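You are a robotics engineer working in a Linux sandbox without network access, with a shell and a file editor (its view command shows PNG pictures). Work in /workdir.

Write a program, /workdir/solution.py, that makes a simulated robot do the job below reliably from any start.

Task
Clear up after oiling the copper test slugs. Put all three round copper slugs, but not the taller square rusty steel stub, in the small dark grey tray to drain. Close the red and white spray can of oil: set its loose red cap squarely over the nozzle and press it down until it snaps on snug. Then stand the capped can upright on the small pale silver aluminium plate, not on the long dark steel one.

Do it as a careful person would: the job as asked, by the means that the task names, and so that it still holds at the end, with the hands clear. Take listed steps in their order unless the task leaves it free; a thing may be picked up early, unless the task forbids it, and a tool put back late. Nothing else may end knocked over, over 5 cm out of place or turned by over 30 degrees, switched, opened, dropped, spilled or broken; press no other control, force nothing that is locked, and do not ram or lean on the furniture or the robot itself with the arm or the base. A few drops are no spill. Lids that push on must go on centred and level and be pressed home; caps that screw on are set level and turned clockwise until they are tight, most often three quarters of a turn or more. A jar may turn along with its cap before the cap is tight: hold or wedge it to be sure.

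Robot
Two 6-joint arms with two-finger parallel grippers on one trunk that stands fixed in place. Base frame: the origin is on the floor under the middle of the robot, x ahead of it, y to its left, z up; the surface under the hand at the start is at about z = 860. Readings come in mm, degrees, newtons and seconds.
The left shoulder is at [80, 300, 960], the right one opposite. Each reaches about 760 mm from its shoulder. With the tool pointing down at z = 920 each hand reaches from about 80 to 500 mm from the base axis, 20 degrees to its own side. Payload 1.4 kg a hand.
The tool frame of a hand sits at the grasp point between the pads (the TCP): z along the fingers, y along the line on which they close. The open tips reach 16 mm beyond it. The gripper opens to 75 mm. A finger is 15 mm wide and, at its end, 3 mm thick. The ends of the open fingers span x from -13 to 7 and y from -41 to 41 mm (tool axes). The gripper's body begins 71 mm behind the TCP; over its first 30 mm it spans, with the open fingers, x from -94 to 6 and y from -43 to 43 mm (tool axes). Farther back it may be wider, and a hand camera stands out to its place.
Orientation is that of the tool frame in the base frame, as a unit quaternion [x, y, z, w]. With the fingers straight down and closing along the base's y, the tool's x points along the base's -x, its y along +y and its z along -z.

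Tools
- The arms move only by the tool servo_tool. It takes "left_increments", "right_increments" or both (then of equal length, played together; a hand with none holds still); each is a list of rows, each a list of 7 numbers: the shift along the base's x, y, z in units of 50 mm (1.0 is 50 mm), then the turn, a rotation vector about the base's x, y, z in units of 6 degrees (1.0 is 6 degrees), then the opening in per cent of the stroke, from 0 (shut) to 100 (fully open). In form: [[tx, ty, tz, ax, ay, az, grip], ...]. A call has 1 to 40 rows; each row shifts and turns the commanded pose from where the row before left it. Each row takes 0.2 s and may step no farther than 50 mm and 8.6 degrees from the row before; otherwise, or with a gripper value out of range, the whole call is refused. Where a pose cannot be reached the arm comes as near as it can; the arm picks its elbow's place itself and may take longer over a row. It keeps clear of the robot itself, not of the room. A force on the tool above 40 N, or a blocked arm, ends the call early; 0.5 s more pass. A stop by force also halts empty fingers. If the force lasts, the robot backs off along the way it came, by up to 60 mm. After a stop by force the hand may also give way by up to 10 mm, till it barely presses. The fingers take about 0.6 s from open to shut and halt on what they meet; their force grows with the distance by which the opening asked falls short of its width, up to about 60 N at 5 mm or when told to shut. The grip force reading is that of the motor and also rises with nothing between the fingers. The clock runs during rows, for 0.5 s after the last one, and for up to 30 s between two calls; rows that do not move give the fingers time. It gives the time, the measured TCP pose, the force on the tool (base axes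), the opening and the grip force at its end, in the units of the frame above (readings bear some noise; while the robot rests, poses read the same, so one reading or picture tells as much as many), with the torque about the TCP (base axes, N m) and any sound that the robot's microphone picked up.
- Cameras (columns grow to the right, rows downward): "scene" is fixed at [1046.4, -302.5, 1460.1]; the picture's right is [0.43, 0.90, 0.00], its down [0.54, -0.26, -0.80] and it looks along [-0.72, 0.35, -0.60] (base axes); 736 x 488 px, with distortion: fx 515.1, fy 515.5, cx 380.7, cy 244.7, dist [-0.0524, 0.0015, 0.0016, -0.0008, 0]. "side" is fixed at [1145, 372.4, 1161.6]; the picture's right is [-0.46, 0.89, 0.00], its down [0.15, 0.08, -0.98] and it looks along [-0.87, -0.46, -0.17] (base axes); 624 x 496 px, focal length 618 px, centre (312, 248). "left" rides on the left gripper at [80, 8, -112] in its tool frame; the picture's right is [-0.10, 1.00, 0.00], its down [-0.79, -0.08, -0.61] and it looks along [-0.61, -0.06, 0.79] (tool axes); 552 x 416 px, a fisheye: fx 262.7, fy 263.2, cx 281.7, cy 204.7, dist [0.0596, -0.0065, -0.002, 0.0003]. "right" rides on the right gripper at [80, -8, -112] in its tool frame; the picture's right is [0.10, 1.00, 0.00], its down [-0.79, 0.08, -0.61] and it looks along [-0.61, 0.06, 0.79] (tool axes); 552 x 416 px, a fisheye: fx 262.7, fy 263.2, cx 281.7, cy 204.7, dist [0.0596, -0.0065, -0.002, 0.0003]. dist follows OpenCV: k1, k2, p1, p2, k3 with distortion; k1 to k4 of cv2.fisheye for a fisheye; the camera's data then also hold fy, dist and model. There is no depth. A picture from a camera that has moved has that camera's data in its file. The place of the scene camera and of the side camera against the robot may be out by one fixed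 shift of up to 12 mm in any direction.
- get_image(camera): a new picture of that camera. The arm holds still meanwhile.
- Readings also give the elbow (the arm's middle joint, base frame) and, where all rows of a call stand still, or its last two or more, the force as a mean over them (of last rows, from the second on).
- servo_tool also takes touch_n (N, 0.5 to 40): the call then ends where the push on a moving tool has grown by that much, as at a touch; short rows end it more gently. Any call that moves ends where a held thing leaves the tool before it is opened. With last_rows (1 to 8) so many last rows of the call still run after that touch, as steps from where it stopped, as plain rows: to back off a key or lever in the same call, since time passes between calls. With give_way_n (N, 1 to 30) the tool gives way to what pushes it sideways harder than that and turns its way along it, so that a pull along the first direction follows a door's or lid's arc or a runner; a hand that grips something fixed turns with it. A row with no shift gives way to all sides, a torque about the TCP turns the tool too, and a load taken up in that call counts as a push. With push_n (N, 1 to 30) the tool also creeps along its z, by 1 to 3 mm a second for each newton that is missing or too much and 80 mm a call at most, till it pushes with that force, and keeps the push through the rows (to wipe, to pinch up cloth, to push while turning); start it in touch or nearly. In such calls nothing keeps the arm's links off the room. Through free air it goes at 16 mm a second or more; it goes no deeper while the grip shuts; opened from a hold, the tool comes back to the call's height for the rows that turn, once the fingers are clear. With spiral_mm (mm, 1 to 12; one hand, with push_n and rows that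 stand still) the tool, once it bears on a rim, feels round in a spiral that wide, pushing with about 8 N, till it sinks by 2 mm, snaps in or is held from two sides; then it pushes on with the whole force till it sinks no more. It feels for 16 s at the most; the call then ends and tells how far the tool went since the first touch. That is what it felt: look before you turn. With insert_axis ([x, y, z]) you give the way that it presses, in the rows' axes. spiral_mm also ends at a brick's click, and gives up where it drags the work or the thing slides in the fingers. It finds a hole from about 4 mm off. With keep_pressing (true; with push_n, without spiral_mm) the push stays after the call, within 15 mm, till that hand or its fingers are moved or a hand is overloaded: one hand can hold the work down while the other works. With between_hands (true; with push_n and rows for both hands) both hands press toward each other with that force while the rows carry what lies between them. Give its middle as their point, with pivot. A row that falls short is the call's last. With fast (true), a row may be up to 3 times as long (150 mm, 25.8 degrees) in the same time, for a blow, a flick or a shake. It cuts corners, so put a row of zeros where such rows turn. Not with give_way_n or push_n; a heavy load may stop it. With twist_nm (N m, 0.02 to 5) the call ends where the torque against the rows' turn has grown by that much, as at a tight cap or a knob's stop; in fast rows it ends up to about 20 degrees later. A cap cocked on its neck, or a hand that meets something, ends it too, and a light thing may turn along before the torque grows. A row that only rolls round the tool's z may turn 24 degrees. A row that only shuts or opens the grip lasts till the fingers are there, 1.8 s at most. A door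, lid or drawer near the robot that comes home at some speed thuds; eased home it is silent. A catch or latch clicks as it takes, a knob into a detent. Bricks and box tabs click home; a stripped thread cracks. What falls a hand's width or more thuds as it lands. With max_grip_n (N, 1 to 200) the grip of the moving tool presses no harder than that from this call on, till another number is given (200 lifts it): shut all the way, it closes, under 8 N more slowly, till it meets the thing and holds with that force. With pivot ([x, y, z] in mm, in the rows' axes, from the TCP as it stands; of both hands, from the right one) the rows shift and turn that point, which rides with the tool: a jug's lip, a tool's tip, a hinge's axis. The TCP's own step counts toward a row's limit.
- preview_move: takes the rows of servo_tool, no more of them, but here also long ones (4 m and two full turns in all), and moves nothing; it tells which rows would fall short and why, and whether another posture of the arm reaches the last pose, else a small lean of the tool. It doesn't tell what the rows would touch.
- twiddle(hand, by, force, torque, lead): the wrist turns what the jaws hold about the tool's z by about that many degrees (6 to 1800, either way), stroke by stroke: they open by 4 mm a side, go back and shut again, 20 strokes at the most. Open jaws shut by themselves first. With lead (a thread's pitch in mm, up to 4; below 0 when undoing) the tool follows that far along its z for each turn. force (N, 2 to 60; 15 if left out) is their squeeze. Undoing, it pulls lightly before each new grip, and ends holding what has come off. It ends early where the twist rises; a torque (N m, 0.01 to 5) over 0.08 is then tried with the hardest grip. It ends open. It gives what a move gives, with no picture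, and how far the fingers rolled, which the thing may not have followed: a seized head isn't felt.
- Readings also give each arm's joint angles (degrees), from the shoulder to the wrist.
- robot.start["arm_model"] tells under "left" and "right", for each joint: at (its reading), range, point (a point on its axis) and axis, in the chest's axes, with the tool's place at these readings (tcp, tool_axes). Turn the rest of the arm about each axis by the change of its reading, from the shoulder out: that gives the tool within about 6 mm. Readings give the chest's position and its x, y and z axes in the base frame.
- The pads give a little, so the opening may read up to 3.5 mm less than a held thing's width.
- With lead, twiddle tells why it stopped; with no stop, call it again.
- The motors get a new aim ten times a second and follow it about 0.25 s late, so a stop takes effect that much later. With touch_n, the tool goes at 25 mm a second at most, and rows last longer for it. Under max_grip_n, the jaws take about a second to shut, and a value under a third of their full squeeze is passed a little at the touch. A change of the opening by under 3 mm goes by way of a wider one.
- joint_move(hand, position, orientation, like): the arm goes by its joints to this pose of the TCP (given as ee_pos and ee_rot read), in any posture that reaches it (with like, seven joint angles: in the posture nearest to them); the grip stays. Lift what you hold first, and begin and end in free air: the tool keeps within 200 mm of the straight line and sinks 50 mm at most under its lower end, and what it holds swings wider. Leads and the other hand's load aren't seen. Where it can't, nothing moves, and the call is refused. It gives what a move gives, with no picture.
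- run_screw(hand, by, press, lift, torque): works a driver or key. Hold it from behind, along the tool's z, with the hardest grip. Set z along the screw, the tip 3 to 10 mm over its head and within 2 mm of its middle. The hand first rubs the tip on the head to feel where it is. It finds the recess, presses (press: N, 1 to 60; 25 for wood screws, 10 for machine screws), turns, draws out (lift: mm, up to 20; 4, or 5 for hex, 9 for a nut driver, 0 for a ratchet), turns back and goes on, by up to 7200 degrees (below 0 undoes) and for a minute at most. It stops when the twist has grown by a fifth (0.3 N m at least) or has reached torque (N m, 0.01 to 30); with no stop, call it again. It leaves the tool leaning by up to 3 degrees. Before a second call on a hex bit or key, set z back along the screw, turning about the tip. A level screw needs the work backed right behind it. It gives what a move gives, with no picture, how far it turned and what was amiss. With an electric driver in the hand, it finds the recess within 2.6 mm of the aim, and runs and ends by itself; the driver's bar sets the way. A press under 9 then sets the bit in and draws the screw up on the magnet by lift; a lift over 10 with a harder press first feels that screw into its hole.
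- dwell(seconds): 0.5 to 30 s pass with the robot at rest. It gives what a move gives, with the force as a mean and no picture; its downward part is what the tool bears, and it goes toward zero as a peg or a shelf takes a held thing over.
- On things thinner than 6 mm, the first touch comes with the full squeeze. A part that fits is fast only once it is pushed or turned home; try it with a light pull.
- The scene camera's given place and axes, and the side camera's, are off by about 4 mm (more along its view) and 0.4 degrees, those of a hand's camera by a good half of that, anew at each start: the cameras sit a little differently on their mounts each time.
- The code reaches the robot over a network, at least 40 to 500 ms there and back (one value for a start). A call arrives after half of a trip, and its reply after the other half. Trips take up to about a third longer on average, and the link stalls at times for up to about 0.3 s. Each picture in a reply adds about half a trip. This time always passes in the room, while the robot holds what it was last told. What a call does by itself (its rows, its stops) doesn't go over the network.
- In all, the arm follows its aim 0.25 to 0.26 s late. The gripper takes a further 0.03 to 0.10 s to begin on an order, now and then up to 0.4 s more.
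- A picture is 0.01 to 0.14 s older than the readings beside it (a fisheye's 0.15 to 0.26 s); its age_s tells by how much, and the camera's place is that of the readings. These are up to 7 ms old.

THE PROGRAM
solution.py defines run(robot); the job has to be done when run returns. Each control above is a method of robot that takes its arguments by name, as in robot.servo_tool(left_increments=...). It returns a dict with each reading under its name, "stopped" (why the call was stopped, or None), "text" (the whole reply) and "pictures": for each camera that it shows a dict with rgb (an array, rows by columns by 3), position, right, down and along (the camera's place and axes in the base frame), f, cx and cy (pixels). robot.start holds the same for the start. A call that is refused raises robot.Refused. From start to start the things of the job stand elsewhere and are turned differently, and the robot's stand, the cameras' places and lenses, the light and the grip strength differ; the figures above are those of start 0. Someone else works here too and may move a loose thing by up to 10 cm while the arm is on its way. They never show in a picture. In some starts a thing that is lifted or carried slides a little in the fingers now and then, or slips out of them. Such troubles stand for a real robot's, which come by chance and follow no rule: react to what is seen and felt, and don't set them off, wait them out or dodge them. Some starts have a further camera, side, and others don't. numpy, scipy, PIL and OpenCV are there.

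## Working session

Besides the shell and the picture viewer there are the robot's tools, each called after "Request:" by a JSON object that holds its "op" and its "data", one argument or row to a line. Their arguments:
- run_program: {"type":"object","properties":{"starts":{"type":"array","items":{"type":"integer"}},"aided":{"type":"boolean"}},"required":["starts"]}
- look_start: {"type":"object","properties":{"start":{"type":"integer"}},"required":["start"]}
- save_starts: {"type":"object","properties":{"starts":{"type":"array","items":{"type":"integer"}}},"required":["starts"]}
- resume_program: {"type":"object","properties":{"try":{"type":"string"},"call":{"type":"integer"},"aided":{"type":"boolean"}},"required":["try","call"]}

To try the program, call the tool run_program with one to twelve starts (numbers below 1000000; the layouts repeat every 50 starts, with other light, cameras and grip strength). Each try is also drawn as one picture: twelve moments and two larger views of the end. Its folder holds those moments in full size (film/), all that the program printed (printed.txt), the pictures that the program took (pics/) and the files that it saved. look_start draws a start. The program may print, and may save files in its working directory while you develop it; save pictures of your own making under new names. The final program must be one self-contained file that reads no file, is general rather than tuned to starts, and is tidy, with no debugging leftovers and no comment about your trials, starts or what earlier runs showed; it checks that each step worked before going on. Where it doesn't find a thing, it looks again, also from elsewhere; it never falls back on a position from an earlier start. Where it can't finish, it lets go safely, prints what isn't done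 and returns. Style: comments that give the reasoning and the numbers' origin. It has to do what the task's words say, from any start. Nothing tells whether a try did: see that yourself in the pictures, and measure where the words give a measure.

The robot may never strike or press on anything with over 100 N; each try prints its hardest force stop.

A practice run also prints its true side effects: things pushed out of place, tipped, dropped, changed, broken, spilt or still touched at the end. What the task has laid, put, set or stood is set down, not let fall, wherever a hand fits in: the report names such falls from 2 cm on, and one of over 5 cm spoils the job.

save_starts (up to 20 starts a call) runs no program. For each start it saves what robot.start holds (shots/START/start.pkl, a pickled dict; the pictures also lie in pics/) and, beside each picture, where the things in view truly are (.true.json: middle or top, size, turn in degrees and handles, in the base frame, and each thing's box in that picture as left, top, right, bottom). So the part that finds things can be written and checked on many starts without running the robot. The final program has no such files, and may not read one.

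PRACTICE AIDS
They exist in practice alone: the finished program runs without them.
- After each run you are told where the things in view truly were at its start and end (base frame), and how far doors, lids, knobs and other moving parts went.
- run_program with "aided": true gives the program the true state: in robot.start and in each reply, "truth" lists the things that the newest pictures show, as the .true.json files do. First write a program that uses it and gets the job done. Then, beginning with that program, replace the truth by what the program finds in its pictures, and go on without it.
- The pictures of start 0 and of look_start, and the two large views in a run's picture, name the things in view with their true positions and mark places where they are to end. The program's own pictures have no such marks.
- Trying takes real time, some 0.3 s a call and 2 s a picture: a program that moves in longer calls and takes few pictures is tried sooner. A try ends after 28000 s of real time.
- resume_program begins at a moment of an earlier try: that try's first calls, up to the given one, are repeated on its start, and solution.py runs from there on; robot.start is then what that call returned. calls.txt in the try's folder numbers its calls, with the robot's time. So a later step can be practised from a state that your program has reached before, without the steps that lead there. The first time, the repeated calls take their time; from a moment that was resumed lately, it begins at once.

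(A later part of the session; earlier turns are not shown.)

```bash
cd /workdir/dev; cat src/3_view.py src/4_scene.py
```

```text
# ---------------------------------------------------------------- pictures

# For each look: the plane in which its outline shows, the step there that counts as a clear
# edge, and whether the thing may be lighter or darker than what is behind it.
EDGES = {"copper": ("orange", 12, False), "red": ("red", 20, False), "tray": ("dark", 7, False),
         "rust": ("dark", 7, True), "steel": ("dark", 7, True), "plate": ("dark", 5, True), "label": ("dark", 5, True)}
# The colours on the can's near side, and their heights, for the label and for the cap.
CAN_MARKS = {"label": [("red", [10]), ("label", [70, 120])], "red": [("red", [140, 165])]}
Outline = namedtuple("Outline", "look points normals marks")


def camera_pose(picture):
    pose = shift(picture["position"])
    axes = np.array([picture["right"], picture["down"], picture["along"]]).T
    pose[:3, :3] = Rotation.from_matrix(axes).as_matrix()
    return pose


def sample(plane, pixels):
    """The plane's values at the pixels.  OpenCV takes these as an image of limited size."""
    count = pixels.size // 2
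    flat = np.zeros((count // 512 + 1, 512, 2), np.float32)
    flat.reshape(-1, 2)[:count] = pixels.reshape(-1, 2)
    values = cv2.remap(plane, flat, None, cv2.INTER_LINEAR, borderMode=cv2.BORDER_REPLICATE)
    return values.reshape(-1, *plane.shape[2:])[:count].reshape(pixels.shape[:-1] + plane.shape[2:])


class View:
    """A picture, and the body (a hand or a fixed camera) that it was taken from."""

    def __init__(self, picture, body, mount):
        self.body, self.mount = body, mount
        self.focal = np.array([picture["f"], picture.get("fy", picture["f"])])
        self.centre = np.array([picture["cx"], picture["cy"]])
        self.fisheye = picture.get("model") == "fisheye"
        self.lens = np.r_[picture.get("dist", []), np.zeros(5)]
        self.rgb = picture["rgb"]
        self.height, self.width = self.rgb.shape[:2]
        self.slopes, self.depths = {}, {}
        self.read_colours()

    def read_colours(self):
        rgb = cv2.GaussianBlur(self.rgb.astype(np.float32), (0, 0), 0.7)
        # The bench is grey: its median colour gives the white balance and the light level.
        pixels = self.project(grid(np.arange(450, 800, 10), np.arange(-400, 400, 10), [BENCH]))
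        pixels = np.unique(pixels[self.inside(pixels)] // 4, axis=0) * 4 + 2
        bench = 1 + (sample(rgb, pixels) if len(pixels) > 50 else rgb[::8, ::8].reshape(-1, 3))
        colourful = np.ptp(bench, axis=1) / bench.max(1)  # leave out what stands on it
        bench = bench[colourful <= max(0.3, np.percentile(colourful, 10))]
        bench = bench[bench.mean(1) >= np.percentile(bench.mean(1), 30)]
        r, g, b = cv2.split(rgb / np.median(bench / bench.mean(1, keepdims=True), 0))
        light = (r + g + b) / 3 / np.median(bench.mean(1))
        self.planes = {"orange": r - b, "red": r - g, "dark": -60 * np.log(g + 15)}
        # Measured ranges of warmth and hue: copper 0.27 to 0.53 and 0.25 to 0.35, the cap over
        # 0.5 and about 0, rust 0.15 to 0.3 and 0.3 to 0.4.  Tray and plate are grey; the tray has
        # under 0.9 of the bench's light, the aluminium 1.0 to 1.5, the steel plate about 0.75.
        warmth, hue = (r - b) / (r + 10), (g - b) / (np.abs(r - b) + 3)
        brown, grey = ramp(hue, 0.12, 0.2) * ramp(hue, 0.52, 0.42), ramp(warmth, 0.2, 0.08)
        self.colours = {
            "copper": ramp(warmth, 0.2, 0.34) * brown,
            "red": ramp(warmth, 0.2, 0.45) * ramp(hue, 0.2, 0.1),
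            "rust": 0.4 + 0.6 * ramp(warmth, 0.08, 0.18) * ramp(warmth, 0.42, 0.32) * brown,
            "label": ramp(warmth, 0.4, 0.2) * ramp(light, 0.25, 0.5),
            "steel": np.ones_like(grey),  # the stub's sawn top mirrors whatever is above it
            "tray": grey * ramp(light, 1.3, 0.85),
            "plate": grey * ramp(light, 0.65, 0.95)}

    @property
    def pose(self):
        return self.body.pose @ self.mount

    def project(self, points, pose=None):
        pose = self.pose if pose is None else pose
        x, y, z = np.moveaxis((points - place(pose)[..., None, :]) @ pose[..., :3, :3], -1, 0)
        k = self.lens
        if self.fisheye:
            across = np.hypot(x, y) + 1e-9
            angle = np.minimum(np.arctan2(across, z), 1.6)
            a2 = angle * angle
            gain = angle * (1 + a2 * (k[0] + a2 * (k[1] + a2 * (k[2] + a2 * k[3])))) / across
            u, v = x * gain, y * gain
        else:
            x, y = x / np.maximum(z, 1), y / np.maximum(z, 1)
            r2 = np.minimum(x * x + y * y, 2)
            gain = 1 + r2 * (k[0] + r2 * (k[1] + r2 * k[4]))
            u = x * gain + 2 * k[2] * x * y + k[3] * (r2 + 2 * x * x)
            v = y * gain + 2 * k[3] * x * y + k[2] * (r2 + 2 * y * y)
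        return np.stack([u, v], -1) * self.focal + self.centre

    def inside(self, pixels):
        u, v = pixels[..., 0], pixels[..., 1]
        inside = (u > 3) & (v > 3) & (u < self.width - 4) & (v < self.height - 4)
        if self.fisheye:  # its picture is black beyond about 1.1 focal lengths
            inside &= np.hypot(u - self.centre[0], v - self.centre[1]) < 1.08 * self.focal[0]
        return inside

    def shade(self, name, points, radii):
        """Note how far away a solid is in each pixel that it covers, at half resolution."""
        ranges = norm(points - place(self.pose), axis=1)
        pixels = np.clip(self.project(points) / 2, -999, 999).round().astype(int)
        sizes = np.ceil(self.focal[0] / 2 * radii / np.maximum(ranges, radii)).astype(int)
        ahead = (points - place(self.pose)) @ self.pose[:3, 2] > 0
        depth = np.full(((self.height + 1) // 2, (self.width + 1) // 2), np.inf, np.float32)
        for i in np.argsort(-ranges):
            if ahead[i]:
                cv2.circle(depth, tuple(pixels[i].tolist()), int(sizes[i]), float(ranges[i]), -1)
        self.depths[name] = depth

    def depth_without(self, thing):
        return np.minimum.reduce([d for name, d in self.depths.items() if name != thing.name])

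    def visible(self, points, pixels, depth):
        u, v = (np.clip(pixels[..., i] / 2, 0, depth.shape[1 - i] - 1).astype(int) for i in (0, 1))
        return self.inside(pixels) & (norm(points - place(self.pose), axis=-1) < depth[v, u] + 5)

    def outlines(self, thing, most):
        """For each part: points along its outline, their outward normals in the picture,
        and (look, points) that ought to show that look's colour."""
        eye, pose, outlines = place(self.pose), thing.pose, []
        for look, hull in thing.shape.parts:
            hull = apply(pose, hull)
            middle = hull.mean(0)
            axes = np.linalg.svd((middle - eye)[None])[2]  # along and across the line of sight
            rays = (hull - eye) @ axes.T
            flat = 1000 * rays[:, 1:] / np.maximum(np.abs(rays[:, :1]), 1)
            corners = hull[cv2.convexHull(flat.astype(np.float32), returnPoints=False)[:, 0]]
            corners = np.vstack([corners, corners[:1]])
            rays = (corners - eye) / norm(corners - eye, axis=1, keepdims=True)
            way = np.r_[0, np.cumsum(norm(np.diff(rays, axis=0), axis=1))] * self.focal[0]
            stops = np.linspace(0, way[-1], int(np.clip(way[-1] / 4, 20, most)), endpoint=False)
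            stops = (stops + np.array([[-0.7], [0], [0.7]])) % way[-1]
            points = np.stack([np.interp(stops, way, corners[:, i]) for i in range(3)], -1)
            marks = [(look, np.vstack([middle + (points[1, ::3] - middle) * k for k in (0.4, 0.8)]))]
            if thing.shape is TRAY and not outlines:
                marks = []  # through its opening the slugs may show
            if thing.shape in (CAN, CAPPED_CAN):
                # Of the label's top edge and of the cap's rim only the near halves show.
                local, toward = apply(inv(pose), points), apply(inv(pose), eye[None])[0] * [1, 1, 0]
                toward /= norm(toward)
                hidden = ((local[1, :, 2] > LABEL_TOP - 0.01) & (local[1, :, 2] < CAP_SEAT + 0.01)
                          & (local[1] @ toward < 0))
                local[:, hidden] -= 2 * (local[:, hidden] @ toward)[..., None] * toward
                points = apply(pose, local)
                front = lathe((32.5, 0))[::2]
                front = front[front @ toward > 18]
                marks = [(kind, apply(pose, np.vstack([front + height * Z for height in heights])))
                         for kind, heights in CAN_MARKS[look]]
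            before, pixels, after = self.project(points)
            normals = (after - before)[:, ::-1] * [1, -1]
            normals /= norm(normals, axis=1, keepdims=True) + 1e-9
            normals *= np.sign(np.sum(normals * (pixels - self.project(middle[None]))))
            outlines.append(Outline(look, points[1], normals, marks))
        return outlines

    def edge_strength(self, outline, pixels, blur):
        """From 0 to 1: whether an edge of the right kind and direction runs through the pixels."""
        plane, clear, either_way = EDGES[outline.look]
        if (plane, blur) not in self.slopes:
            smooth = cv2.GaussianBlur(self.planes[plane], (0, 0), blur)
            slope = np.dstack([cv2.Sobel(smooth, -1, 1, 0), cv2.Sobel(smooth, -1, 0, 1)]) / 8
            self.slopes[plane, blur] = slope * (2.5 * blur + 1)  # scaled to the step's height
        slope = sample(self.slopes[plane, blur], pixels)
        across = -np.sum(slope * outline.normals, -1)
        along = np.sum(slope * outline.normals[:, ::-1] * [1, -1], -1)
        step = np.maximum((np.abs(across) if either_way else across) - 1.5 * np.abs(along), 0)
        return step / (step + 0.5 * clear)

    def likeness(self, thing, offsets, blur, depth):
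        """For the thing shifted by each offset: how well it matches, and how much of it shows."""
        strengths, shown, colours = [], [], []
        for outline in self.outlines(thing, 40):
            points = outline.points + offsets[:, None]
            pixels = self.project(points)
            shown.append(self.visible(points, pixels, depth))
            strengths.append(self.edge_strength(outline, pixels, blur) * shown[-1])
            for look, marks in outline.marks:
                points = marks + offsets[:, None]
                pixels = self.project(points)
                seen = self.visible(points, pixels, depth)
                fits = sample(self.colours[look], pixels) * seen
                colours.append((fits.sum(1) + 0.8) / (seen.sum(1) + 1))  # 0.8 where none shows
        shown = np.hstack(shown).mean(1)
        return np.hstack(strengths).mean(1) / (shown + 1e-6) * np.min(colours, 0), shown

    def find_edges(self, thing, reach):
        """Outline points, the pixels that each moves across the outline per mm of shift,
        and how many pixels outward the edge in the picture lies."""
        depth, found = self.depth_without(thing), []
        offsets = np.arange(-reach, reach + 0.1, 0.25)
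        for outline in self.outlines(thing, 120):
            plane, clear, either_way = EDGES[outline.look]
            points, normals = outline.points, outline.normals
            pixels = self.project(points)
            lines = pixels[:, None] + offsets[:, None] * normals[:, None]
            # Five lines side by side quieten the grain.
            steps = 0
            for aside in np.arange(-2, 3)[:, None, None] * normals[:, ::-1] * [1, -1]:
                inner, outer = (sample(self.planes[plane],
                                       lines + (aside + k * normals)[:, None]) for k in (-1, 1))
                steps = steps + (inner - outer) / 5
            steps = np.abs(steps) if either_way else steps
            peaks = np.zeros_like(steps)
            peaks[:, 1:-1] = steps[:, 1:-1] * (steps[:, 1:-1] >= np.maximum(steps[:, :-2], steps[:, 2:]))
            best = np.argmax(peaks * np.exp(-(offsets / reach) ** 2), 1)
            good = self.visible(points, pixels, depth) & (peaks[np.arange(len(best)), best] > 0.4 * clear)
            gains = np.stack([np.sum((self.project(points + axis) - pixels) * normals, 1)
                              for axis in (X, Y, Z)], 1)
            found.append((points[good], gains[good], offsets[best][good]))
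        return found

    def bench_edge(self, nearest):
        """The x of the bench's front edge: the first long, straight step in brightness before the
        nearest thing.  If none shows, the edge is taken to lie right at that thing."""
        xs = np.arange(nearest, nearest - 150, -2.0)
        points = grid(xs, np.arange(-600, 600, 10), [BENCH]).reshape(len(xs), -1, 3)
        seen = self.visible(points, self.project(points), np.minimum.reduce([*self.depths.values()]))
        near, far = (sample(self.planes["dark"], self.project(points + k * X)) for k in (-3, 3))
        # Out of 8, the edge scores about 6, and stains and shadows stay under 2.
        steps = np.sum(np.minimum(np.abs(near - far), 8) * seen, 1) / (seen.sum(1) + 5)
        return xs[np.argmax(steps > 3.5)]

    def finger_offset(self, arm):
        """How far along the tool's y the open fingers lie from where the camera's data put them."""
        z = np.linspace(-22, 4, 14)
        shifts = grid(np.arange(-8, 8.1, 1), np.arange(-7, 7.1, 0.25), [0])
        steps = 0
        for side in (-1, 1):  # the pads' far edges stand dark against what lies beyond
            edge = np.c_[np.interp(z, FINGER[:, 0], FINGER[:, 1]), 0 * z + side * arm.opening / 2, z]
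            inner, outer = (sample(self.planes["dark"], self.project(
                edge + shifts[:, None] + k * side * Y, self.mount)) for k in (0.8, -0.8))
            steps = steps + np.tanh((inner - outer) / 40).mean(1)
        return shifts[np.argmax(steps), 1]


# ---------------------------------------------------------------- what is where

WORK_LOW, WORK_HIGH = np.array([280.0, -500.0]), np.array([830.0, 480.0])  # what a hand can reach
# Likenesses: from which a thing counts as seen, which nothing else reaches in a partial view,
# and from which no better place need be sought.
FOUND, CHANCE, SURE = 0.27, 0.39, 0.5
STANDING = np.array([1, 1, 0, 0, 0, 1.0])  # a thing on the bench can only slide and turn


def resting_poses(shape, fallen):
    """The ways in which a thing can rest with its middle over the origin."""
    if shape.radius is None:
        yaws = np.arange(0, 90, 15) if shape is STUB else np.arange(0, 180, 7.5)
        return about(Z, yaws)
    lying = shift(shape.radius * Z) @ about(Y, 90) @ shift(-shape.half[2] * Z)
    yaws = np.arange(0, 180 if shape in (TALL_SLUG, SMALL_SLUG) else 360, 15)
    return [np.eye(4), *(about(Z, yaws) @ lying if fallen else [])]


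class Scene:
    """Estimates of the hands, the fixed cameras and the things, with their joint covariance."""

    def __init__(self, robot):
        self.robot, self.random = robot, np.random.default_rng(0)
        self.arms = [Arm(robot, "left"), Arm(robot, "right")]
        self.cameras = {name: Body(name, camera_pose(picture))
< truncated lines 261-272 >
...),) * 2)
        # The errors that the task states for the hands and for the fixed cameras.
        for arm in self.arms:
            self.loosen(arm, [5, 5, 5, 3, 3, 3])
        for camera in self.cameras.values():
            self.loosen(camera, [6, 6, 6, 0.35, 0.35, 0.35])
        # The cap leaves the jaws only 4 mm a side, so a hand camera's sideways error counts.
        for arm in self.arms:
            view = View(robot.start["pictures"][arm.name], arm, arm.mount)
            arm.mount = shift(-view.finger_offset(arm) * Y) @ arm.mount

    def loosen(self, body, spread, anew=False):
        slot = self.slot[body.name]
        if anew:
            self.covariance[slot, :] = self.covariance[:, slot] = 0
        self.covariance[slot, slot] += np.diag(np.square(spread))

    def known(self):
        return [thing for thing in self.things if thing.known]

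    def standing(self):
        return [thing for thing in self.known() if thing.holder is None]

    def floor(self, point):
        """The height of what a thing rests on at a point."""
        for support, height in ((self.tray, TRAY_FLOOR), (self.plate, PLATE.height)):
            if support.known and support.covers(point, 0):
                return BENCH + height
        return BENCH

    # ---- taking and fitting pictures

    def picture(self, name):
        picture = self.robot.get_image(camera=name)["pictures"][name]
        if name in self.cameras:
            return View(picture, self.cameras[name], np.eye(4))
        arm = next(arm for arm in self.arms if arm.name == name)
        # The reading's error changes with the posture, and a little with any move or load.
        doubt = arm.doubt(arm.pose)
        self.loosen(arm, np.repeat([0.7 + doubt / 2.5, 0.25 + doubt / 17], 3))
        arm.seen_from = arm.reading
        return View(picture, arm, arm.mount)

    def shade(self, view):
        view.depths = {}
        for thing in self.known():
            if thing is not self.plate:
                view.shade(thing.name, *thing.spheres())
        for arm in self.arms:
            own = view.body is arm
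            spheres = [arm.finger_spheres(arm.pose, arm.opening), arm.other_spheres(arm.pose, not own)]
            points, radii = (np.concatenate(part) for part in zip(*spheres))
            view.shade(arm.name, points, radii + (0 if own else 5))

    def align(self, view):
        """Bring a picture within a pixel or two, by trying poses as its covariance allows."""
        slot, outlines = self.slot[view.body.name], []
        spread = self.covariance[slot, slot] + np.diag([2, 2, 2, 0.03, 0.03, 0.03])
        self.shade(view)
        for thing in self.standing():
            depth = view.depth_without(thing)
            for outline in view.outlines(thing, 40):
                seen = view.visible(outline.points, view.project(outline.points), depth)
                if seen.any():
                    outlines.append(outline._replace(points=outline.points[seen],
                                                     normals=outline.normals[seen]))
        # A tray's rim is easily taken for the edge of its floor, so many guesses are improved
        # side by side before one of them wins.
        guesses = np.zeros((1500, 6))
        for scale, blur, keep in ((1.2, 3, 50), (0.45, 2, 15), (0.25, 1.5, 4), (0.1, 1, 1)):
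            noise = self.random.multivariate_normal(np.zeros(6), spread, 1500)
            steps = np.repeat(guesses, 1500 // len(guesses), 0) + scale * noise
            poses = moved(view.body.pose, steps) @ view.mount
            scores = -0.5 * np.sum(steps @ inv(spread) * steps, 1)
            for outline in outlines:
                scores += view.edge_strength(outline, view.project(outline.points, poses), blur).sum(1)
            steps, scores = steps.reshape(len(guesses), -1, 6), scores.reshape(len(guesses), -1)
            best = np.argsort(-scores.max(1))[:keep]
            guesses = steps[best, scores[best].argmax(1)]
        view.body.pose = moved(view.body.pose, guesses[0])
        return guesses[0]

    def fit(self, views, total):
        """An iterated Kalman update from the edges in the pictures.

        total is the step by which the estimates have left their priors already.
        """
        bodies = [*self.arms, *self.cameras.values(), *self.known()]
        things = [thing for thing in self.known() if not thing.doubted]
        size = len(self.covariance)
        for reach in (6, 4, 3, 2, 2):
            rows, misses, groups = [np.zeros((0, size))], [np.zeros(0)], []
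            for view, thing in itertools.product(views, things):
                for points, gains, offsets in view.find_edges(thing, reach):
                    row = np.zeros((len(points), size))
                    for body, sign in ((thing, 1), (thing.holder, 1), (view.body, -1)):
                        if body is not None:
                            lever = np.radians(np.cross(points - place(body.pose), gains))
                            row[:, self.slot[body.name]] += sign * np.hstack([gains, lever])
                    groups += [len(rows)] * len(points)
                    rows.append(row)
                    misses.append(offsets)
            rows, misses = np.vstack(rows), np.concatenate(misses)
            # Blur and shading move a whole outline in or out by about 0.4 pixel: one more
            # unknown for each outline.
            members = np.equal.outer(groups, np.unique(groups)).astype(float)
            rows = np.hstack([rows, members])
            prior = np.zeros((rows.shape[1],) * 2)
            prior[:size, :size] = self.covariance
            prior[size:, size:] = 0.4 ** 2 * np.eye(members.shape[1])
            done = np.r_[total, np.zeros(members.shape[1])]
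            step = np.zeros(len(done))
            for _ in range(5):
                # Neighbouring points err alike, so each counts as if good to 1.3 pixels only;
                # points far off the rest count less still.
                weights = 1 / (1 + ((misses - rows @ step) / (reach / 3)) ** 2) / 1.3 ** 2
                posterior = prior @ inv(np.eye(len(done)) + (rows.T * weights) @ rows @ prior)
                step = posterior @ (rows.T * weights) @ (misses + rows @ done) - done
            for body in bodies:
                body.pose = moved(body.pose, step[self.slot[body.name]])
            total = total + step[:size]
        posterior = posterior[:size, :size]
        self.covariance = (posterior + posterior.T) / 2

    # ---- searching

    def likeness(self, thing, views, depths, offsets, blur):
        """A match from 0 to 1 over all views, marked down where little of the thing shows."""
        sums = np.zeros((2, len(offsets)))
        for view, depth in zip(views, depths):
            match, shown = view.likeness(thing, offsets, blur + (view.body in self.arms), depth)
            sums += [match * shown, shown]
        return sums[0] / np.maximum(sums[1] + 0.05, 0.6), sums[1]

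    def check(self, thing, views):
        depths = [view.depth_without(thing) for view in views]
        match, shown = self.likeness(thing, views, depths, np.zeros((1, 3)), 1)
        return match[0], shown[0]

    def search(self, thing, views, low, high, fallen=False):
        """The best match for the thing with its middle between two corners: (likeness, pose)."""
        depths = [view.depth_without(thing) for view in views]
        # Other things may stand in the tray or on the plate, but not in each other's place.
        flat = (self.tray, self.plate)
        others = [other for other in self.standing()
                  if other not in (thing, self.plate) and (other is self.tray or thing not in flat)]
        spacing = 6 if thing in flat else 4
        low, high = np.maximum(low, WORK_LOW), np.minimum(high, WORK_HIGH)
        spots = grid(np.arange(low[0], high[0], spacing), np.arange(low[1], high[1], spacing), [BENCH])
        # Skip the places that are taken, and those where no view shows the thing's colour.
        for other in others:
            spots = spots[other.distance(spots + 15 * Z) > min(thing.shape.half[:2]) - 6]
        look = thing.shape.parts[0][0]
        marks = spots + min(thing.shape.half[2], 20) * Z
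        fits = np.zeros(len(spots), bool)
        for view in views:
            colour = cv2.dilate(view.colours["red" if look == "label" else look],
                                np.ones((5, 5) if look != "label" else (25, 25)))
            pixels = view.project(marks)
            fits |= view.inside(pixels) & (sample(colour, pixels) > 0.5)
        spots = spots[fits]
        # An outline hardly changes within a tile, so it is worked out once and shifted.
        tile = 70 if any(view.body in self.arms for view in views) else 160
        tiles = (spots[:, 0] // tile * 100 + spots[:, 1] // tile)
        candidates = []
        for key in np.unique(tiles):
            group = spots[tiles == key]
            middle = group.mean(0)
            for rest in resting_poses(thing.shape, fallen):
                trial = thing.at(shift(middle) @ rest)
                matches = self.likeness(trial, views, depths, group - middle, 2)[0]
                candidates.append((matches.max(), shift(group[np.argmax(matches)]) @ rest))
        best = (0.0, None)
        offsets = grid(np.linspace(-1, 1, 9), np.linspace(-1, 1, 9), [0]) * spacing
        for _, pose in sorted(candidates, key=lambda candidate: -candidate[0])[:6]:
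            if thing.shape.radius:
                pose = shift((self.floor(place(pose)) - BENCH) * Z) @ pose
            round_and_upright = thing.shape.radius and tilt_of(pose) < 45
            for yaw in [0] if round_and_upright else [-5, -2.5, 0, 2.5, 5]:
                trial = thing.at(moved(pose, [0, 0, 0, 0, 0, yaw]))
                matches = self.likeness(trial, views, depths, offsets, 1)[0]
                if matches.max() > best[0]:
                    best = (matches.max(), shift(offsets[np.argmax(matches)]) @ trial.pose)
        return best

    def search_hand(self, thing, views):
        """The best match for a held thing that may have slid down or turned between the pads."""
        depths = [view.depth_without(thing) for view in views]
        hand = thing.holder.pose
        slides = grid(np.arange(-21, 22, 1.5), [0], np.arange(15, -75, -1.5))
        offsets = slides @ about(Z, heading_of(hand))[:3, :3].T
        best = (0.0, None)
        for angle in np.arange(-30, 31, 5):
            trial = thing.at(hand @ about(Y, angle) @ thing.local)
            # The farther it is supposed to have gone, the better the match has to be.
            matches = (self.likeness(trial, views, depths, offsets, 1)[0]
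                       * (1 - np.abs(slides) @ [0.01, 0, 0.004] - 0.005 * abs(angle)))
            if matches.max() > best[0]:
                best = (matches.max(), shift(offsets[np.argmax(matches)]) @ trial.pose)
        return best

    def recognise(self, thing, views, everywhere, least=FOUND):
        """Check that a thing is where it was, or else find it again."""
        match, shown = self.check(thing, views) if thing.known else (0.0, 1.0)
        if thing.doubted and match > CHANCE:
            thing.doubted = False
            thing.false_alarms += 1
        if match > SURE or shown < 0.5:  # of a hidden thing there is nothing new to learn
            return
        if thing.holder:
            better, pose = self.search_hand(thing, views)
        elif not thing.known or (everywhere and match < FOUND):
            better, pose = self.search(thing, views, WORK_LOW, WORK_HIGH, fallen=thing.known)
        else:  # someone may have moved it by 100 mm
            better, pose = self.search(thing, views, thing.middle[:2] - 120, thing.middle[:2] + 120)
        if better and thing in self.standing():  # a leap has to match better than by chance
            better -= (CHANCE - FOUND) * ramp(norm(place(pose) - place(thing.pose)), 10, 40)
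        if better > max(least, match + 0.12):
            if thing.holder:
                thing.pose = pose
                self.loosen(thing, [4] * 6, anew=True)
            else:
                self.put(thing, pose, 10)
            for view in views:
                self.shade(view)
        elif not thing.holder:  # for a held thing the jaws vouch
            # Shadow or glare may spoil the match from one side; that mustn't stop the job twice.
            thing.doubted |= max(match, better) < least / 3 ** thing.false_alarms

    def update(self, views, everywhere):
        total = np.zeros(len(self.covariance))
        for view in views:
            total[self.slot[view.body.name]] = self.align(view)
        for view in views:
            self.shade(view)
        for thing in self.things if everywhere else self.known():
            self.recognise(thing, views, everywhere)
        self.fit(views, total)

    def look(self, arm):
        """Correct the estimates from the scene camera and from this hand's camera."""
        for thing in self.known():  # a held thing may slide, and any other be nudged
            self.loosen(thing, [1.5] * 6 if thing.holder else 0.3 * STANDING)
        self.update([self.picture("scene"), self.picture(arm.name)], False)

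    def survey(self):
        """Look for everything, everywhere, with every camera."""
        views = [self.picture(name) for name in ("scene", *{*self.cameras} - {"scene"}, "left", "right")]
        if not self.known():
            # The coloured things are plain in one picture, and bring the others into register.
            self.shade(views[0])
            for thing in (self.can, self.cap, *self.slugs):
                self.recognise(thing, views[:1], True, least=SURE)
        for _ in range(2):
            self.update(views, True)
        if self.edge is None and self.known():
            self.edge = views[0].bench_edge(min(thing.middle[0] for thing in self.known()) - 10)

    # ---- taking hold and letting go

    def put(self, thing, pose, spread):
        """Take a thing as resting at a pose, and forget where it was."""
        thing.holder, thing.doubted = None, False
        thing.pose = pose
        self.loosen(thing, STANDING * [spread, spread, 0, 0, 0, 5], anew=True)

    def attach(self, thing, arm):
        """The closed jaws have centred the thing between them."""
        across = arm.pose[:3, 1]
        pose = shift((place(arm.pose) - thing.middle) @ across * across) @ thing.pose
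        thing.holder, thing.doubted = arm, False
        arm.held, arm.held_width = thing, arm.opening
        thing.pose = pose
        self.loosen(thing, [1.5] * 6, anew=True)

    def detach(self, arm):
        """The thing has come to rest straight below where it was held."""
        thing, arm.held = arm.held, None
        middle = [*thing.middle[:2], self.floor(thing.middle) + thing.rest_height]
        self.put(thing, shift(middle) @ thing.levelling @ shift(-thing.middle) @ thing.pose, 3)
```

```bash
cd /workdir/dev; sed -n 22,42p src/4_scene.py; cat src/5_planner.py
```

```text
    def __init__(self, robot):
        self.robot, self.random = robot, np.random.default_rng(0)
        self.arms = [Arm(robot, "left"), Arm(robot, "right")]
        self.cameras = {name: Body(name, camera_pose(picture))
                        for name, picture in robot.start["pictures"].items()
                        if name not in ("left", "right")}
        self.slugs = [Thing("tall slug", TALL_SLUG), Thing("first small slug", SMALL_SLUG),
                      Thing("second small slug", SMALL_SLUG)]
        self.cap, self.can, self.stub = Thing("cap", CAP), Thing("can", CAN), Thing("stub", STUB)
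        self.tray, self.plate = Thing("tray", TRAY), Thing("plate", PLATE)
        # The most striking come first, so that they mask the others in a search.
        self.things = [self.can, self.cap, *self.slugs, self.tray, self.stub, self.plate]
        self.edge = None  # x of the bench's front edge
        bodies = [*self.arms, *self.cameras.values(), *self.things]
        self.slot = {body.name: slice(6 * i, 6 * i + 6) for i, body in enumerate(bodies)}
        self.covariance = np.zeros((6 * len(bodies),) * 2)
        # The errors that the task states for the hands and for the fixed cameras.
        for arm in self.arms:
            self.loosen(arm, [5, 5, 5, 3, 3, 3])
        for camera in self.cameras.values():
# ---------------------------------------------------------------- planning

# How each thing is held: the TCP's height over its foot, the leans to choose from (best first)
# and the point from which the hand comes in (ahead, left, up).  The finger tips end 17 mm below
# the TCP.  Beyond 55 degrees the hand camera would touch the bench; under 65 degrees the
# gripper's body would touch the top of the can.
Style = namedtuple("Style", "height leans approach")
LOW_LEANS, HIGH_LEANS = [30, 38, 20, 45, 50, 55], [70, 65, 75, 80]
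STYLES = {SMALL_SLUG: Style(24, LOW_LEANS, [-15, 0, 40]),
          TALL_SLUG: Style(46, [38, 30, 45, 52, 22, 60], [-15, 0, 45]),
          CAP: Style(27, LOW_LEANS, [-15, 0, 52]),
          CAN: Style(100, HIGH_LEANS, [-70, 0, 15]), CAPPED_CAN: Style(105, HIGH_LEANS, [-70, 0, 15])}
PICK_SPARE, RELEASE_SPARE = 7.0, 4.5  # room between each open jaw and the thing
AMPLE_GAP, IMPOSSIBLE = 18.0, -1000.0
HARDEST_PUSH = 20.0  # the cap snaps at about 12 N; at 24 N the arm lags so far that it stops
LIFT = 25.0
EASY, DETOUR_COST, BLOCKED = 10.0, 12.0, 1e5

# Where a thing may go: points under its middle, a bonus for each, the point from which it
# comes in (ahead, left, up), what it is put on, and the hardest downward push needed there.
Goals = namedtuple("Goals", "points bonus hover support push")
Move = namedtuple("Move", "score arm thing grasp find_goals")
Route = namedtuple("Route", "cost poses room")


def offset(poses, way):
    """The tool poses shifted by a way that is given along their heading, leftward and upward."""
    return shift(about(Z, heading_of(poses))[..., :3, :3] @ np.asarray(way, float)) @ poses


def approach(poses, thing):
    """Where the open hand comes from to a grasp, and where it withdraws to."""
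    return offset(poses, STYLES[thing.shape].approach)


def jaw_opening(thing, spare):
    return min(2 * thing.shape.radius + 2 * spare, FULL_OPENING)


def lenient(gap):
    """The fingers may brush the tray or a slug in it, by up to 6 mm, if nothing else will do:
    they come down with a push of a few newtons only."""
    return np.maximum(gap, (gap + 6) / 4)


def worth(gap):
    """The score of a gap: no better beyond an ample one, and much worse in the last 2 mm."""
    return np.minimum(gap, AMPLE_GAP) - 6 * np.clip(2 - gap, 0, 3)


class Planner:
    def __init__(self, scene):
        self.scene = scene
        self.free_ground = None

    def mark_ground(self):
        """Between the things of the job, and before them up to the edge, the bench is free of
        other clutter.  That holds for where they stood at first."""
        scene = self.scene
        if self.free_ground is None:
            points = np.array([thing.middle[:2] for thing in scene.standing() if thing is not scene.stub])
            front = [[scene.edge + 12, y] for y in (points[:, 1].min() - 100, points[:, 1].max() + 100)]
            self.free_ground = cv2.convexHull(np.float32([*points, *front]))

    def depth_in_ground(self, point):
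        if self.free_ground is None:
            return 0.0
        return cv2.pointPolygonTest(self.free_ground, (float(point[0]), float(point[1])), True)

    def room(self, arm, poses, opening, own=None, support=None, load=np.zeros((0, 3))):
        """For each pose, the least room that the arm has, with a load of points in the tool frame.

        The fingers are placed by sight; the rest of the arm is 5 mm less sure.
        """
        fingers, finger_radii = arm.finger_spheres(poses, opening)
        fingers = np.concatenate([fingers, apply(poses, load)], -2)
        finger_radii = np.r_[finger_radii, np.zeros(len(load))]
        others, other_radii = arm.other_spheres(poses)
        room = [(others[..., 2] - BENCH - other_radii).min(-1) - 5]
        for thing in self.scene.standing():
            if thing is not own:
                room.append((thing.distance(others) - other_radii).min(-1) - 5)
                if thing is not support:
                    gaps = (thing.distance(fingers) - finger_radii).min(-1)
                    room.append(lenient(gaps) if self.scene.tray.covers(thing.middle, 0) else gaps)
        return np.min(room, 0)

    def rate(self, arm, thing, holds, goals, spare=RELEASE_SPARE, headings=None):
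        """For each hold and goal point: the score and the tool pose of the best heading.

        A hold is the tool's pose from the point under the thing's middle, at heading 0.
        """
        points = np.reshape(goals.points, (-1, 1, 3))
        radial = bearing(points - arm.base)
        if headings is None:
            headings = radial + [-45, -30, -18, -8, 0, 8, 18, 30, 45]
        poses = shift(points) @ about(Z, headings + 0 * radial) @ holds[:, None, None]
        gaps = np.minimum(arm.slack(offset(poses, goals.hover)), arm.slack(poses, -goals.push))
        for stage in (poses, approach(poses, thing)):
            gaps = np.minimum(gaps, arm.slack(stage))
            good = gaps > 0
            gaps[good] = np.minimum(gaps[good], self.room(
                arm, stage[good], jaw_opening(thing, spare), thing, goals.support))
        # Other things being equal, the wrist is best straight.
        scores = worth(gaps) - 0.05 * np.abs((headings - radial + 180) % 360 - 180)
        scores = np.where(gaps > 0, scores, IMPOSSIBLE)
        best = np.argmax(scores, -1)[..., None]
        return (np.take_along_axis(scores, best, -1)[..., 0],
                np.take_along_axis(poses, best[..., None, None], 2)[:, :, 0])

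    # ---- where things may go

    def room_for(self, thing, points):
        reach = norm(thing.shape.half[1:]) if thing.lying else thing.shape.radius
        return np.min([other.distance(points + 2 * Z) - reach
                       for other in self.scene.standing() if other is not thing], 0)

    def tray_spots(self, slug):
        """Spots in the tray, each with a bonus for the room that it leaves for the later slugs."""
        scene = self.scene
        spots = grid(np.linspace(-52, 52, 13), np.linspace(-32, 32, 8), [TRAY_FLOOR])
        points = apply(scene.tray.pose, spots)
        room = self.room_for(slug, points)
        points, room = points[room > 4], room[room > 4]
        # It arrives 20 mm above the wall.
        goals = Goals(points, 0.5 * np.minimum(room, 12), [-12, 0, TRAY.height + 18], None, 3)
        later = [other for other in scene.slugs
                 if other is not slug and not scene.tray.covers(other.middle, 0)]
        if not later or not len(points):
            return goals
        # The tall slug is held above the others' tops and needs the least room: it comes last.
        eases = [self.ease(other, slug, goals) for other in later[::-1]]
        ease = eases[0]
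        if len(later) == 2:
            ease = np.minimum(ease, np.minimum(eases[1][:, :, None], eases[1][:, None, :]).max(0))
        return goals._replace(bonus=goals.bonus + 1.5 * (np.clip(ease.max(0), -25, 14) - 14))

    def ease(self, slug, earlier, goals):
        """[b, a]: the room for putting a slug on spot b once the earlier one stands on spot a."""
        style, points, eases = STYLES[slug.shape], goals.points, []
        for arm in self.scene.arms:
            scores, poses = self.rate(arm, slug, tool_pose(style.height * Z, 0, style.leans[1::2]), goals)
            best = np.argmax(scores, 0), np.arange(len(points))
            fingers, radii = arm.finger_spheres(poses[best], jaw_opening(slug, RELEASE_SPARE))
            gaps = (earlier.shape.distance(fingers[:, None] - points[:, None]) - radii).min(-1)
            eases.append(np.minimum(worth(lenient(gaps)), scores[best][:, None]))
        # A slug is set down to within about 5 mm, which is counted double here.
        apart = norm(points - points[:, None], axis=2) - slug.shape.radius - earlier.shape.radius
        return np.minimum(np.max(eases, 0), worth(2 * apart - 4))

    def can_top(self, cap):
        # It arrives 14 mm above the nozzle.
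        can = self.scene.can
        return Goals(np.array([place(can.pose) + CAP_SEAT * Z]), 0,
                     [0, 0, CAN.height - CAP_SEAT + 14], can, HARDEST_PUSH)

    def plate_spots(self, can):
        offsets = grid([-20, 0, 20], [-6, 0, 6], [0])
        points = apply(self.scene.plate.pose, offsets + PLATE.height * Z)
        return Goals(points, -0.5 * norm(offsets, axis=1), [0, 0, 21], self.scene.plate, 3)

    def bench_spots(self, thing, near=None, spacing=15):
        """Free spots on the bench: best clear of the edge, far from other things, and near the
        given point."""
        low = [self.scene.edge + 14 + thing.shape.radius, WORK_LOW[1]]
        points = grid(*(np.arange(a, b, spacing) for a, b in zip(low, WORK_HIGH)), [BENCH])
        depths = np.array([self.depth_in_ground(point) for point in points])
        room = self.room_for(thing, points)
        usable = (depths > thing.shape.radius) & (room > 15) & ~self.scene.tray.covers(points, 0)
        bonus = 0.1 * np.minimum(depths, 50) + 0.06 * np.minimum(room, 100) - 6
        if near is not None:
            bonus -= norm(points - near, axis=1)
        return Goals(points[usable], bonus[usable], [0, 0, LIFT], None, 3)

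    # ---- choosing grasps and ways

    def grasps(self, arm, thing):
        """For each of the thing's leans: the hold, and the score and pose of the best grasp."""
        style = STYLES[thing.shape]
        height, headings = style.height, None
        if thing.lying:  # the jaws go across its axis
            height, headings = 22, bearing(thing.pose[:3, 2]) + np.array([0, 180])
        holds = tool_pose(height * Z, 0, style.leans)
        here = Goals(thing.middle - thing.rest_height * Z, 0, LIFT * Z, None, 0)
        return holds, *self.rate(arm, thing, holds, here, PICK_SPARE, headings)

    def direct_move(self, thing, goals):
        """The best grasp with which one hand takes a thing to one of the goals."""
        best = Move(IMPOSSIBLE, None, thing, None, None)
        for arm in self.scene.arms:
            holds, picks, grasps = self.grasps(arm, thing)
            usable = picks[:, 0] > IMPOSSIBLE
            if not usable.any() or not len(goals.points):
                continue
            places, poses = self.rate(arm, thing, holds[usable], goals)
            # The tightest place counts most; the sum breaks ties.
            scores = (np.minimum(picks[usable], places) + 0.3 * (picks[usable] + places)
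                      - 0.6 * np.flatnonzero(usable)[:, None] + goals.bonus)
            for hold in np.argsort(-scores.max(1))[:3]:
                point = np.argmax(scores[hold])
                if scores[hold, point] > max(best.score, IMPOSSIBLE / 2):
                    grasp, end = grasps[usable][hold, 0], offset(poses[hold, point], goals.hover)
                    there = self.route(arm, arm.rest, approach(grasp, thing),
                                       jaw_opening(thing, PICK_SPARE))
                    onward = self.route(arm, shift(LIFT * Z) @ grasp, end, 2 * thing.shape.radius,
                                        thing, inv(grasp) @ thing.pose)
                    score = scores[hold, point] - there.cost / 200 - onward.cost / 60
                    if score > best.score:
                        best = Move(score, arm, thing, grasp, None)
        return best

    def by_way_of_bench(self, thing, onward):
        """The best move of a thing to a spot on the bench; onward() rates what can follow then."""
        best, start = Move(IMPOSSIBLE, None, thing, None, None), thing.pose
        spots = self.bench_spots(thing, spacing=45)
        for point, bonus in zip(spots.points, spots.bonus):
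            move = self.direct_move(thing, spots._replace(points=point[None], bonus=bonus))
            if move.score > max(best.score, IMPOSSIBLE / 2):
                thing.pose = shift((point - thing.middle) * [1, 1, 0]) @ start
                score = min(move.score - bonus, onward()) + bonus
                thing.pose = start
                if score > best.score:
                    best = move._replace(score=score, find_goals=partial(self.bench_spots, near=point))
        return best._replace(score=best.score - DETOUR_COST)

    def next_move(self, things, find_goals):
        """Move the easiest of the things.  If none is easy, see whether it helps to hand one
        over to the other arm by way of the bench, or to stand the can elsewhere first."""
        def best(*moves):
            return max(moves, key=lambda move: move.score - 4 * (move.thing.shape is TALL_SLUG))

        def easiest():
            return best(*(self.direct_move(thing, find_goals(thing)) for thing in things))

        def prospects():
            """The can must not bar any of the things where it is stood."""
            picks = np.array([max(self.grasps(arm, thing)[1].max() for arm in self.scene.arms)
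                              for thing in things])
            return max(easiest().score, picks.max() - 2 * DETOUR_COST) - 20 * np.sum(picks < 0)

        move = easiest()._replace(find_goals=find_goals)
        for thing in things:
            if move.score < EASY:
                goals = find_goals(thing)
                move = best(move, self.by_way_of_bench(thing, lambda: self.direct_move(thing, goals).score))
        if move.score < 0 and self.scene.can not in things:
            parking = self.by_way_of_bench(self.scene.can, prospects)
            if parking.score > prospects():
                move = best(move, parking)
        return move

    def hold_of(self, arm):
        """The hold under which what the arm holds would rest flat."""
        thing = arm.held
        hold = shift(thing.rest_height * Z) @ thing.levelling @ shift(-thing.middle) @ arm.pose
        return about(Z, -heading_of(hold)) @ hold

    def placing(self, arm, goals):
        """The best tool pose for putting what the arm holds on a goal, or None.

        Where the reach runs out, leaning the hand farther gains 3 mm a degree.  A slug or
        the can rocks back from 6 degrees, but the cap has to go on level.
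        """
        tilts = np.array([0] if goals.support is self.scene.can else [0, 3, 6])
        scores, poses = self.rate(arm, arm.held, about(Y, -tilts) @ self.hold_of(arm), goals)
        scores += goals.bonus - 3 * tilts[:, None] - 0.03 * norm(place(poses) - place(arm.pose), axis=-1)
        if scores.size and scores.max() > IMPOSSIBLE / 2:
            return poses.reshape(-1, 4, 4)[np.argmax(scores)]
        return None

    def route(self, arm, start, goal, opening, thing=None, hold=None):
        """The best way to a goal: up, across and down.

        An arm reaches less far higher up, so it may draw back as it rises.  A thing that is
        carried stays low and over the bench, in case it slips; an empty hand keeps well clear.
        """
        ample, climb, load = 35, 0.5, np.zeros((0, 3))
        if thing:
            ample, climb, load = 16, 3.0, apply(hold, thing.shape.skin[::5])
        low, routes = min(start[2, 3], goal[2, 3]), []
        aside = np.cross(place(goal) - place(start), Z)
        aside /= norm(aside) + 1e-9
        for height, slope, detour in itertools.product(np.arange(low, max(low + 1, 1140), 20),
                                                       (0, 0.4, 0.8, 1.2), (0, -70, 70, -140, 140)):
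            rises = [max(height - pose[2, 3], 0) for pose in (start, goal)]
            ends = [offset(pose, [-slope * rise, 0, rise]) for pose, rise in zip((start, goal), rises)]
            via = shift(detour * aside) @ moved(ends[0], difference(*ends) / 2)
            cost = climb * (height - low) + abs(detour) + 0.3 * slope * sum(rises)
            if detour and (thing or height < 1000):
                cost += 10 * max(-self.depth_in_ground(place(via)), 0)
            routes.append((cost, [start, ends[0], via, ends[1], goal]))
        best = Route(np.inf, None, None)
        for cost, waypoints in sorted(routes, key=lambda route: route[0]):
            if cost >= best.cost:
                break
            steps = [difference(a, b) for a, b in zip(waypoints, waypoints[1:])]
            shares = [np.linspace(0, 1, int(norm(step) / 15) + 1, endpoint=False) for step in steps]
            poses = np.concatenate([moved(pose, np.outer(share, step))
                                    for pose, step, share in zip(waypoints, steps, shares)] + [[goal]])
            room = self.room(arm, poses, opening, own=thing, load=load)
            # The joints need no margin for errors of sight: 8 degrees are ample for them.
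            gaps = np.minimum(room, arm.slack(poses) * ample / 16)
            # The ends may be tight already; that is no fault of the way.
            wanted = np.minimum.reduce([np.full(len(poses), ample)] + [
                gaps[i] + 0.2 * norm(place(poses) - place(poses[i]), axis=1) for i in (0, -1)])
            cost += np.sum(np.maximum(wanted - gaps, 0) ** 2) * 60 / ample
            cost += BLOCKED * (gaps.min() < min(gaps[0], gaps[-1], 2) - 2)
            if cost < best.cost:
                best = Route(cost, poses, room)
        return best
```

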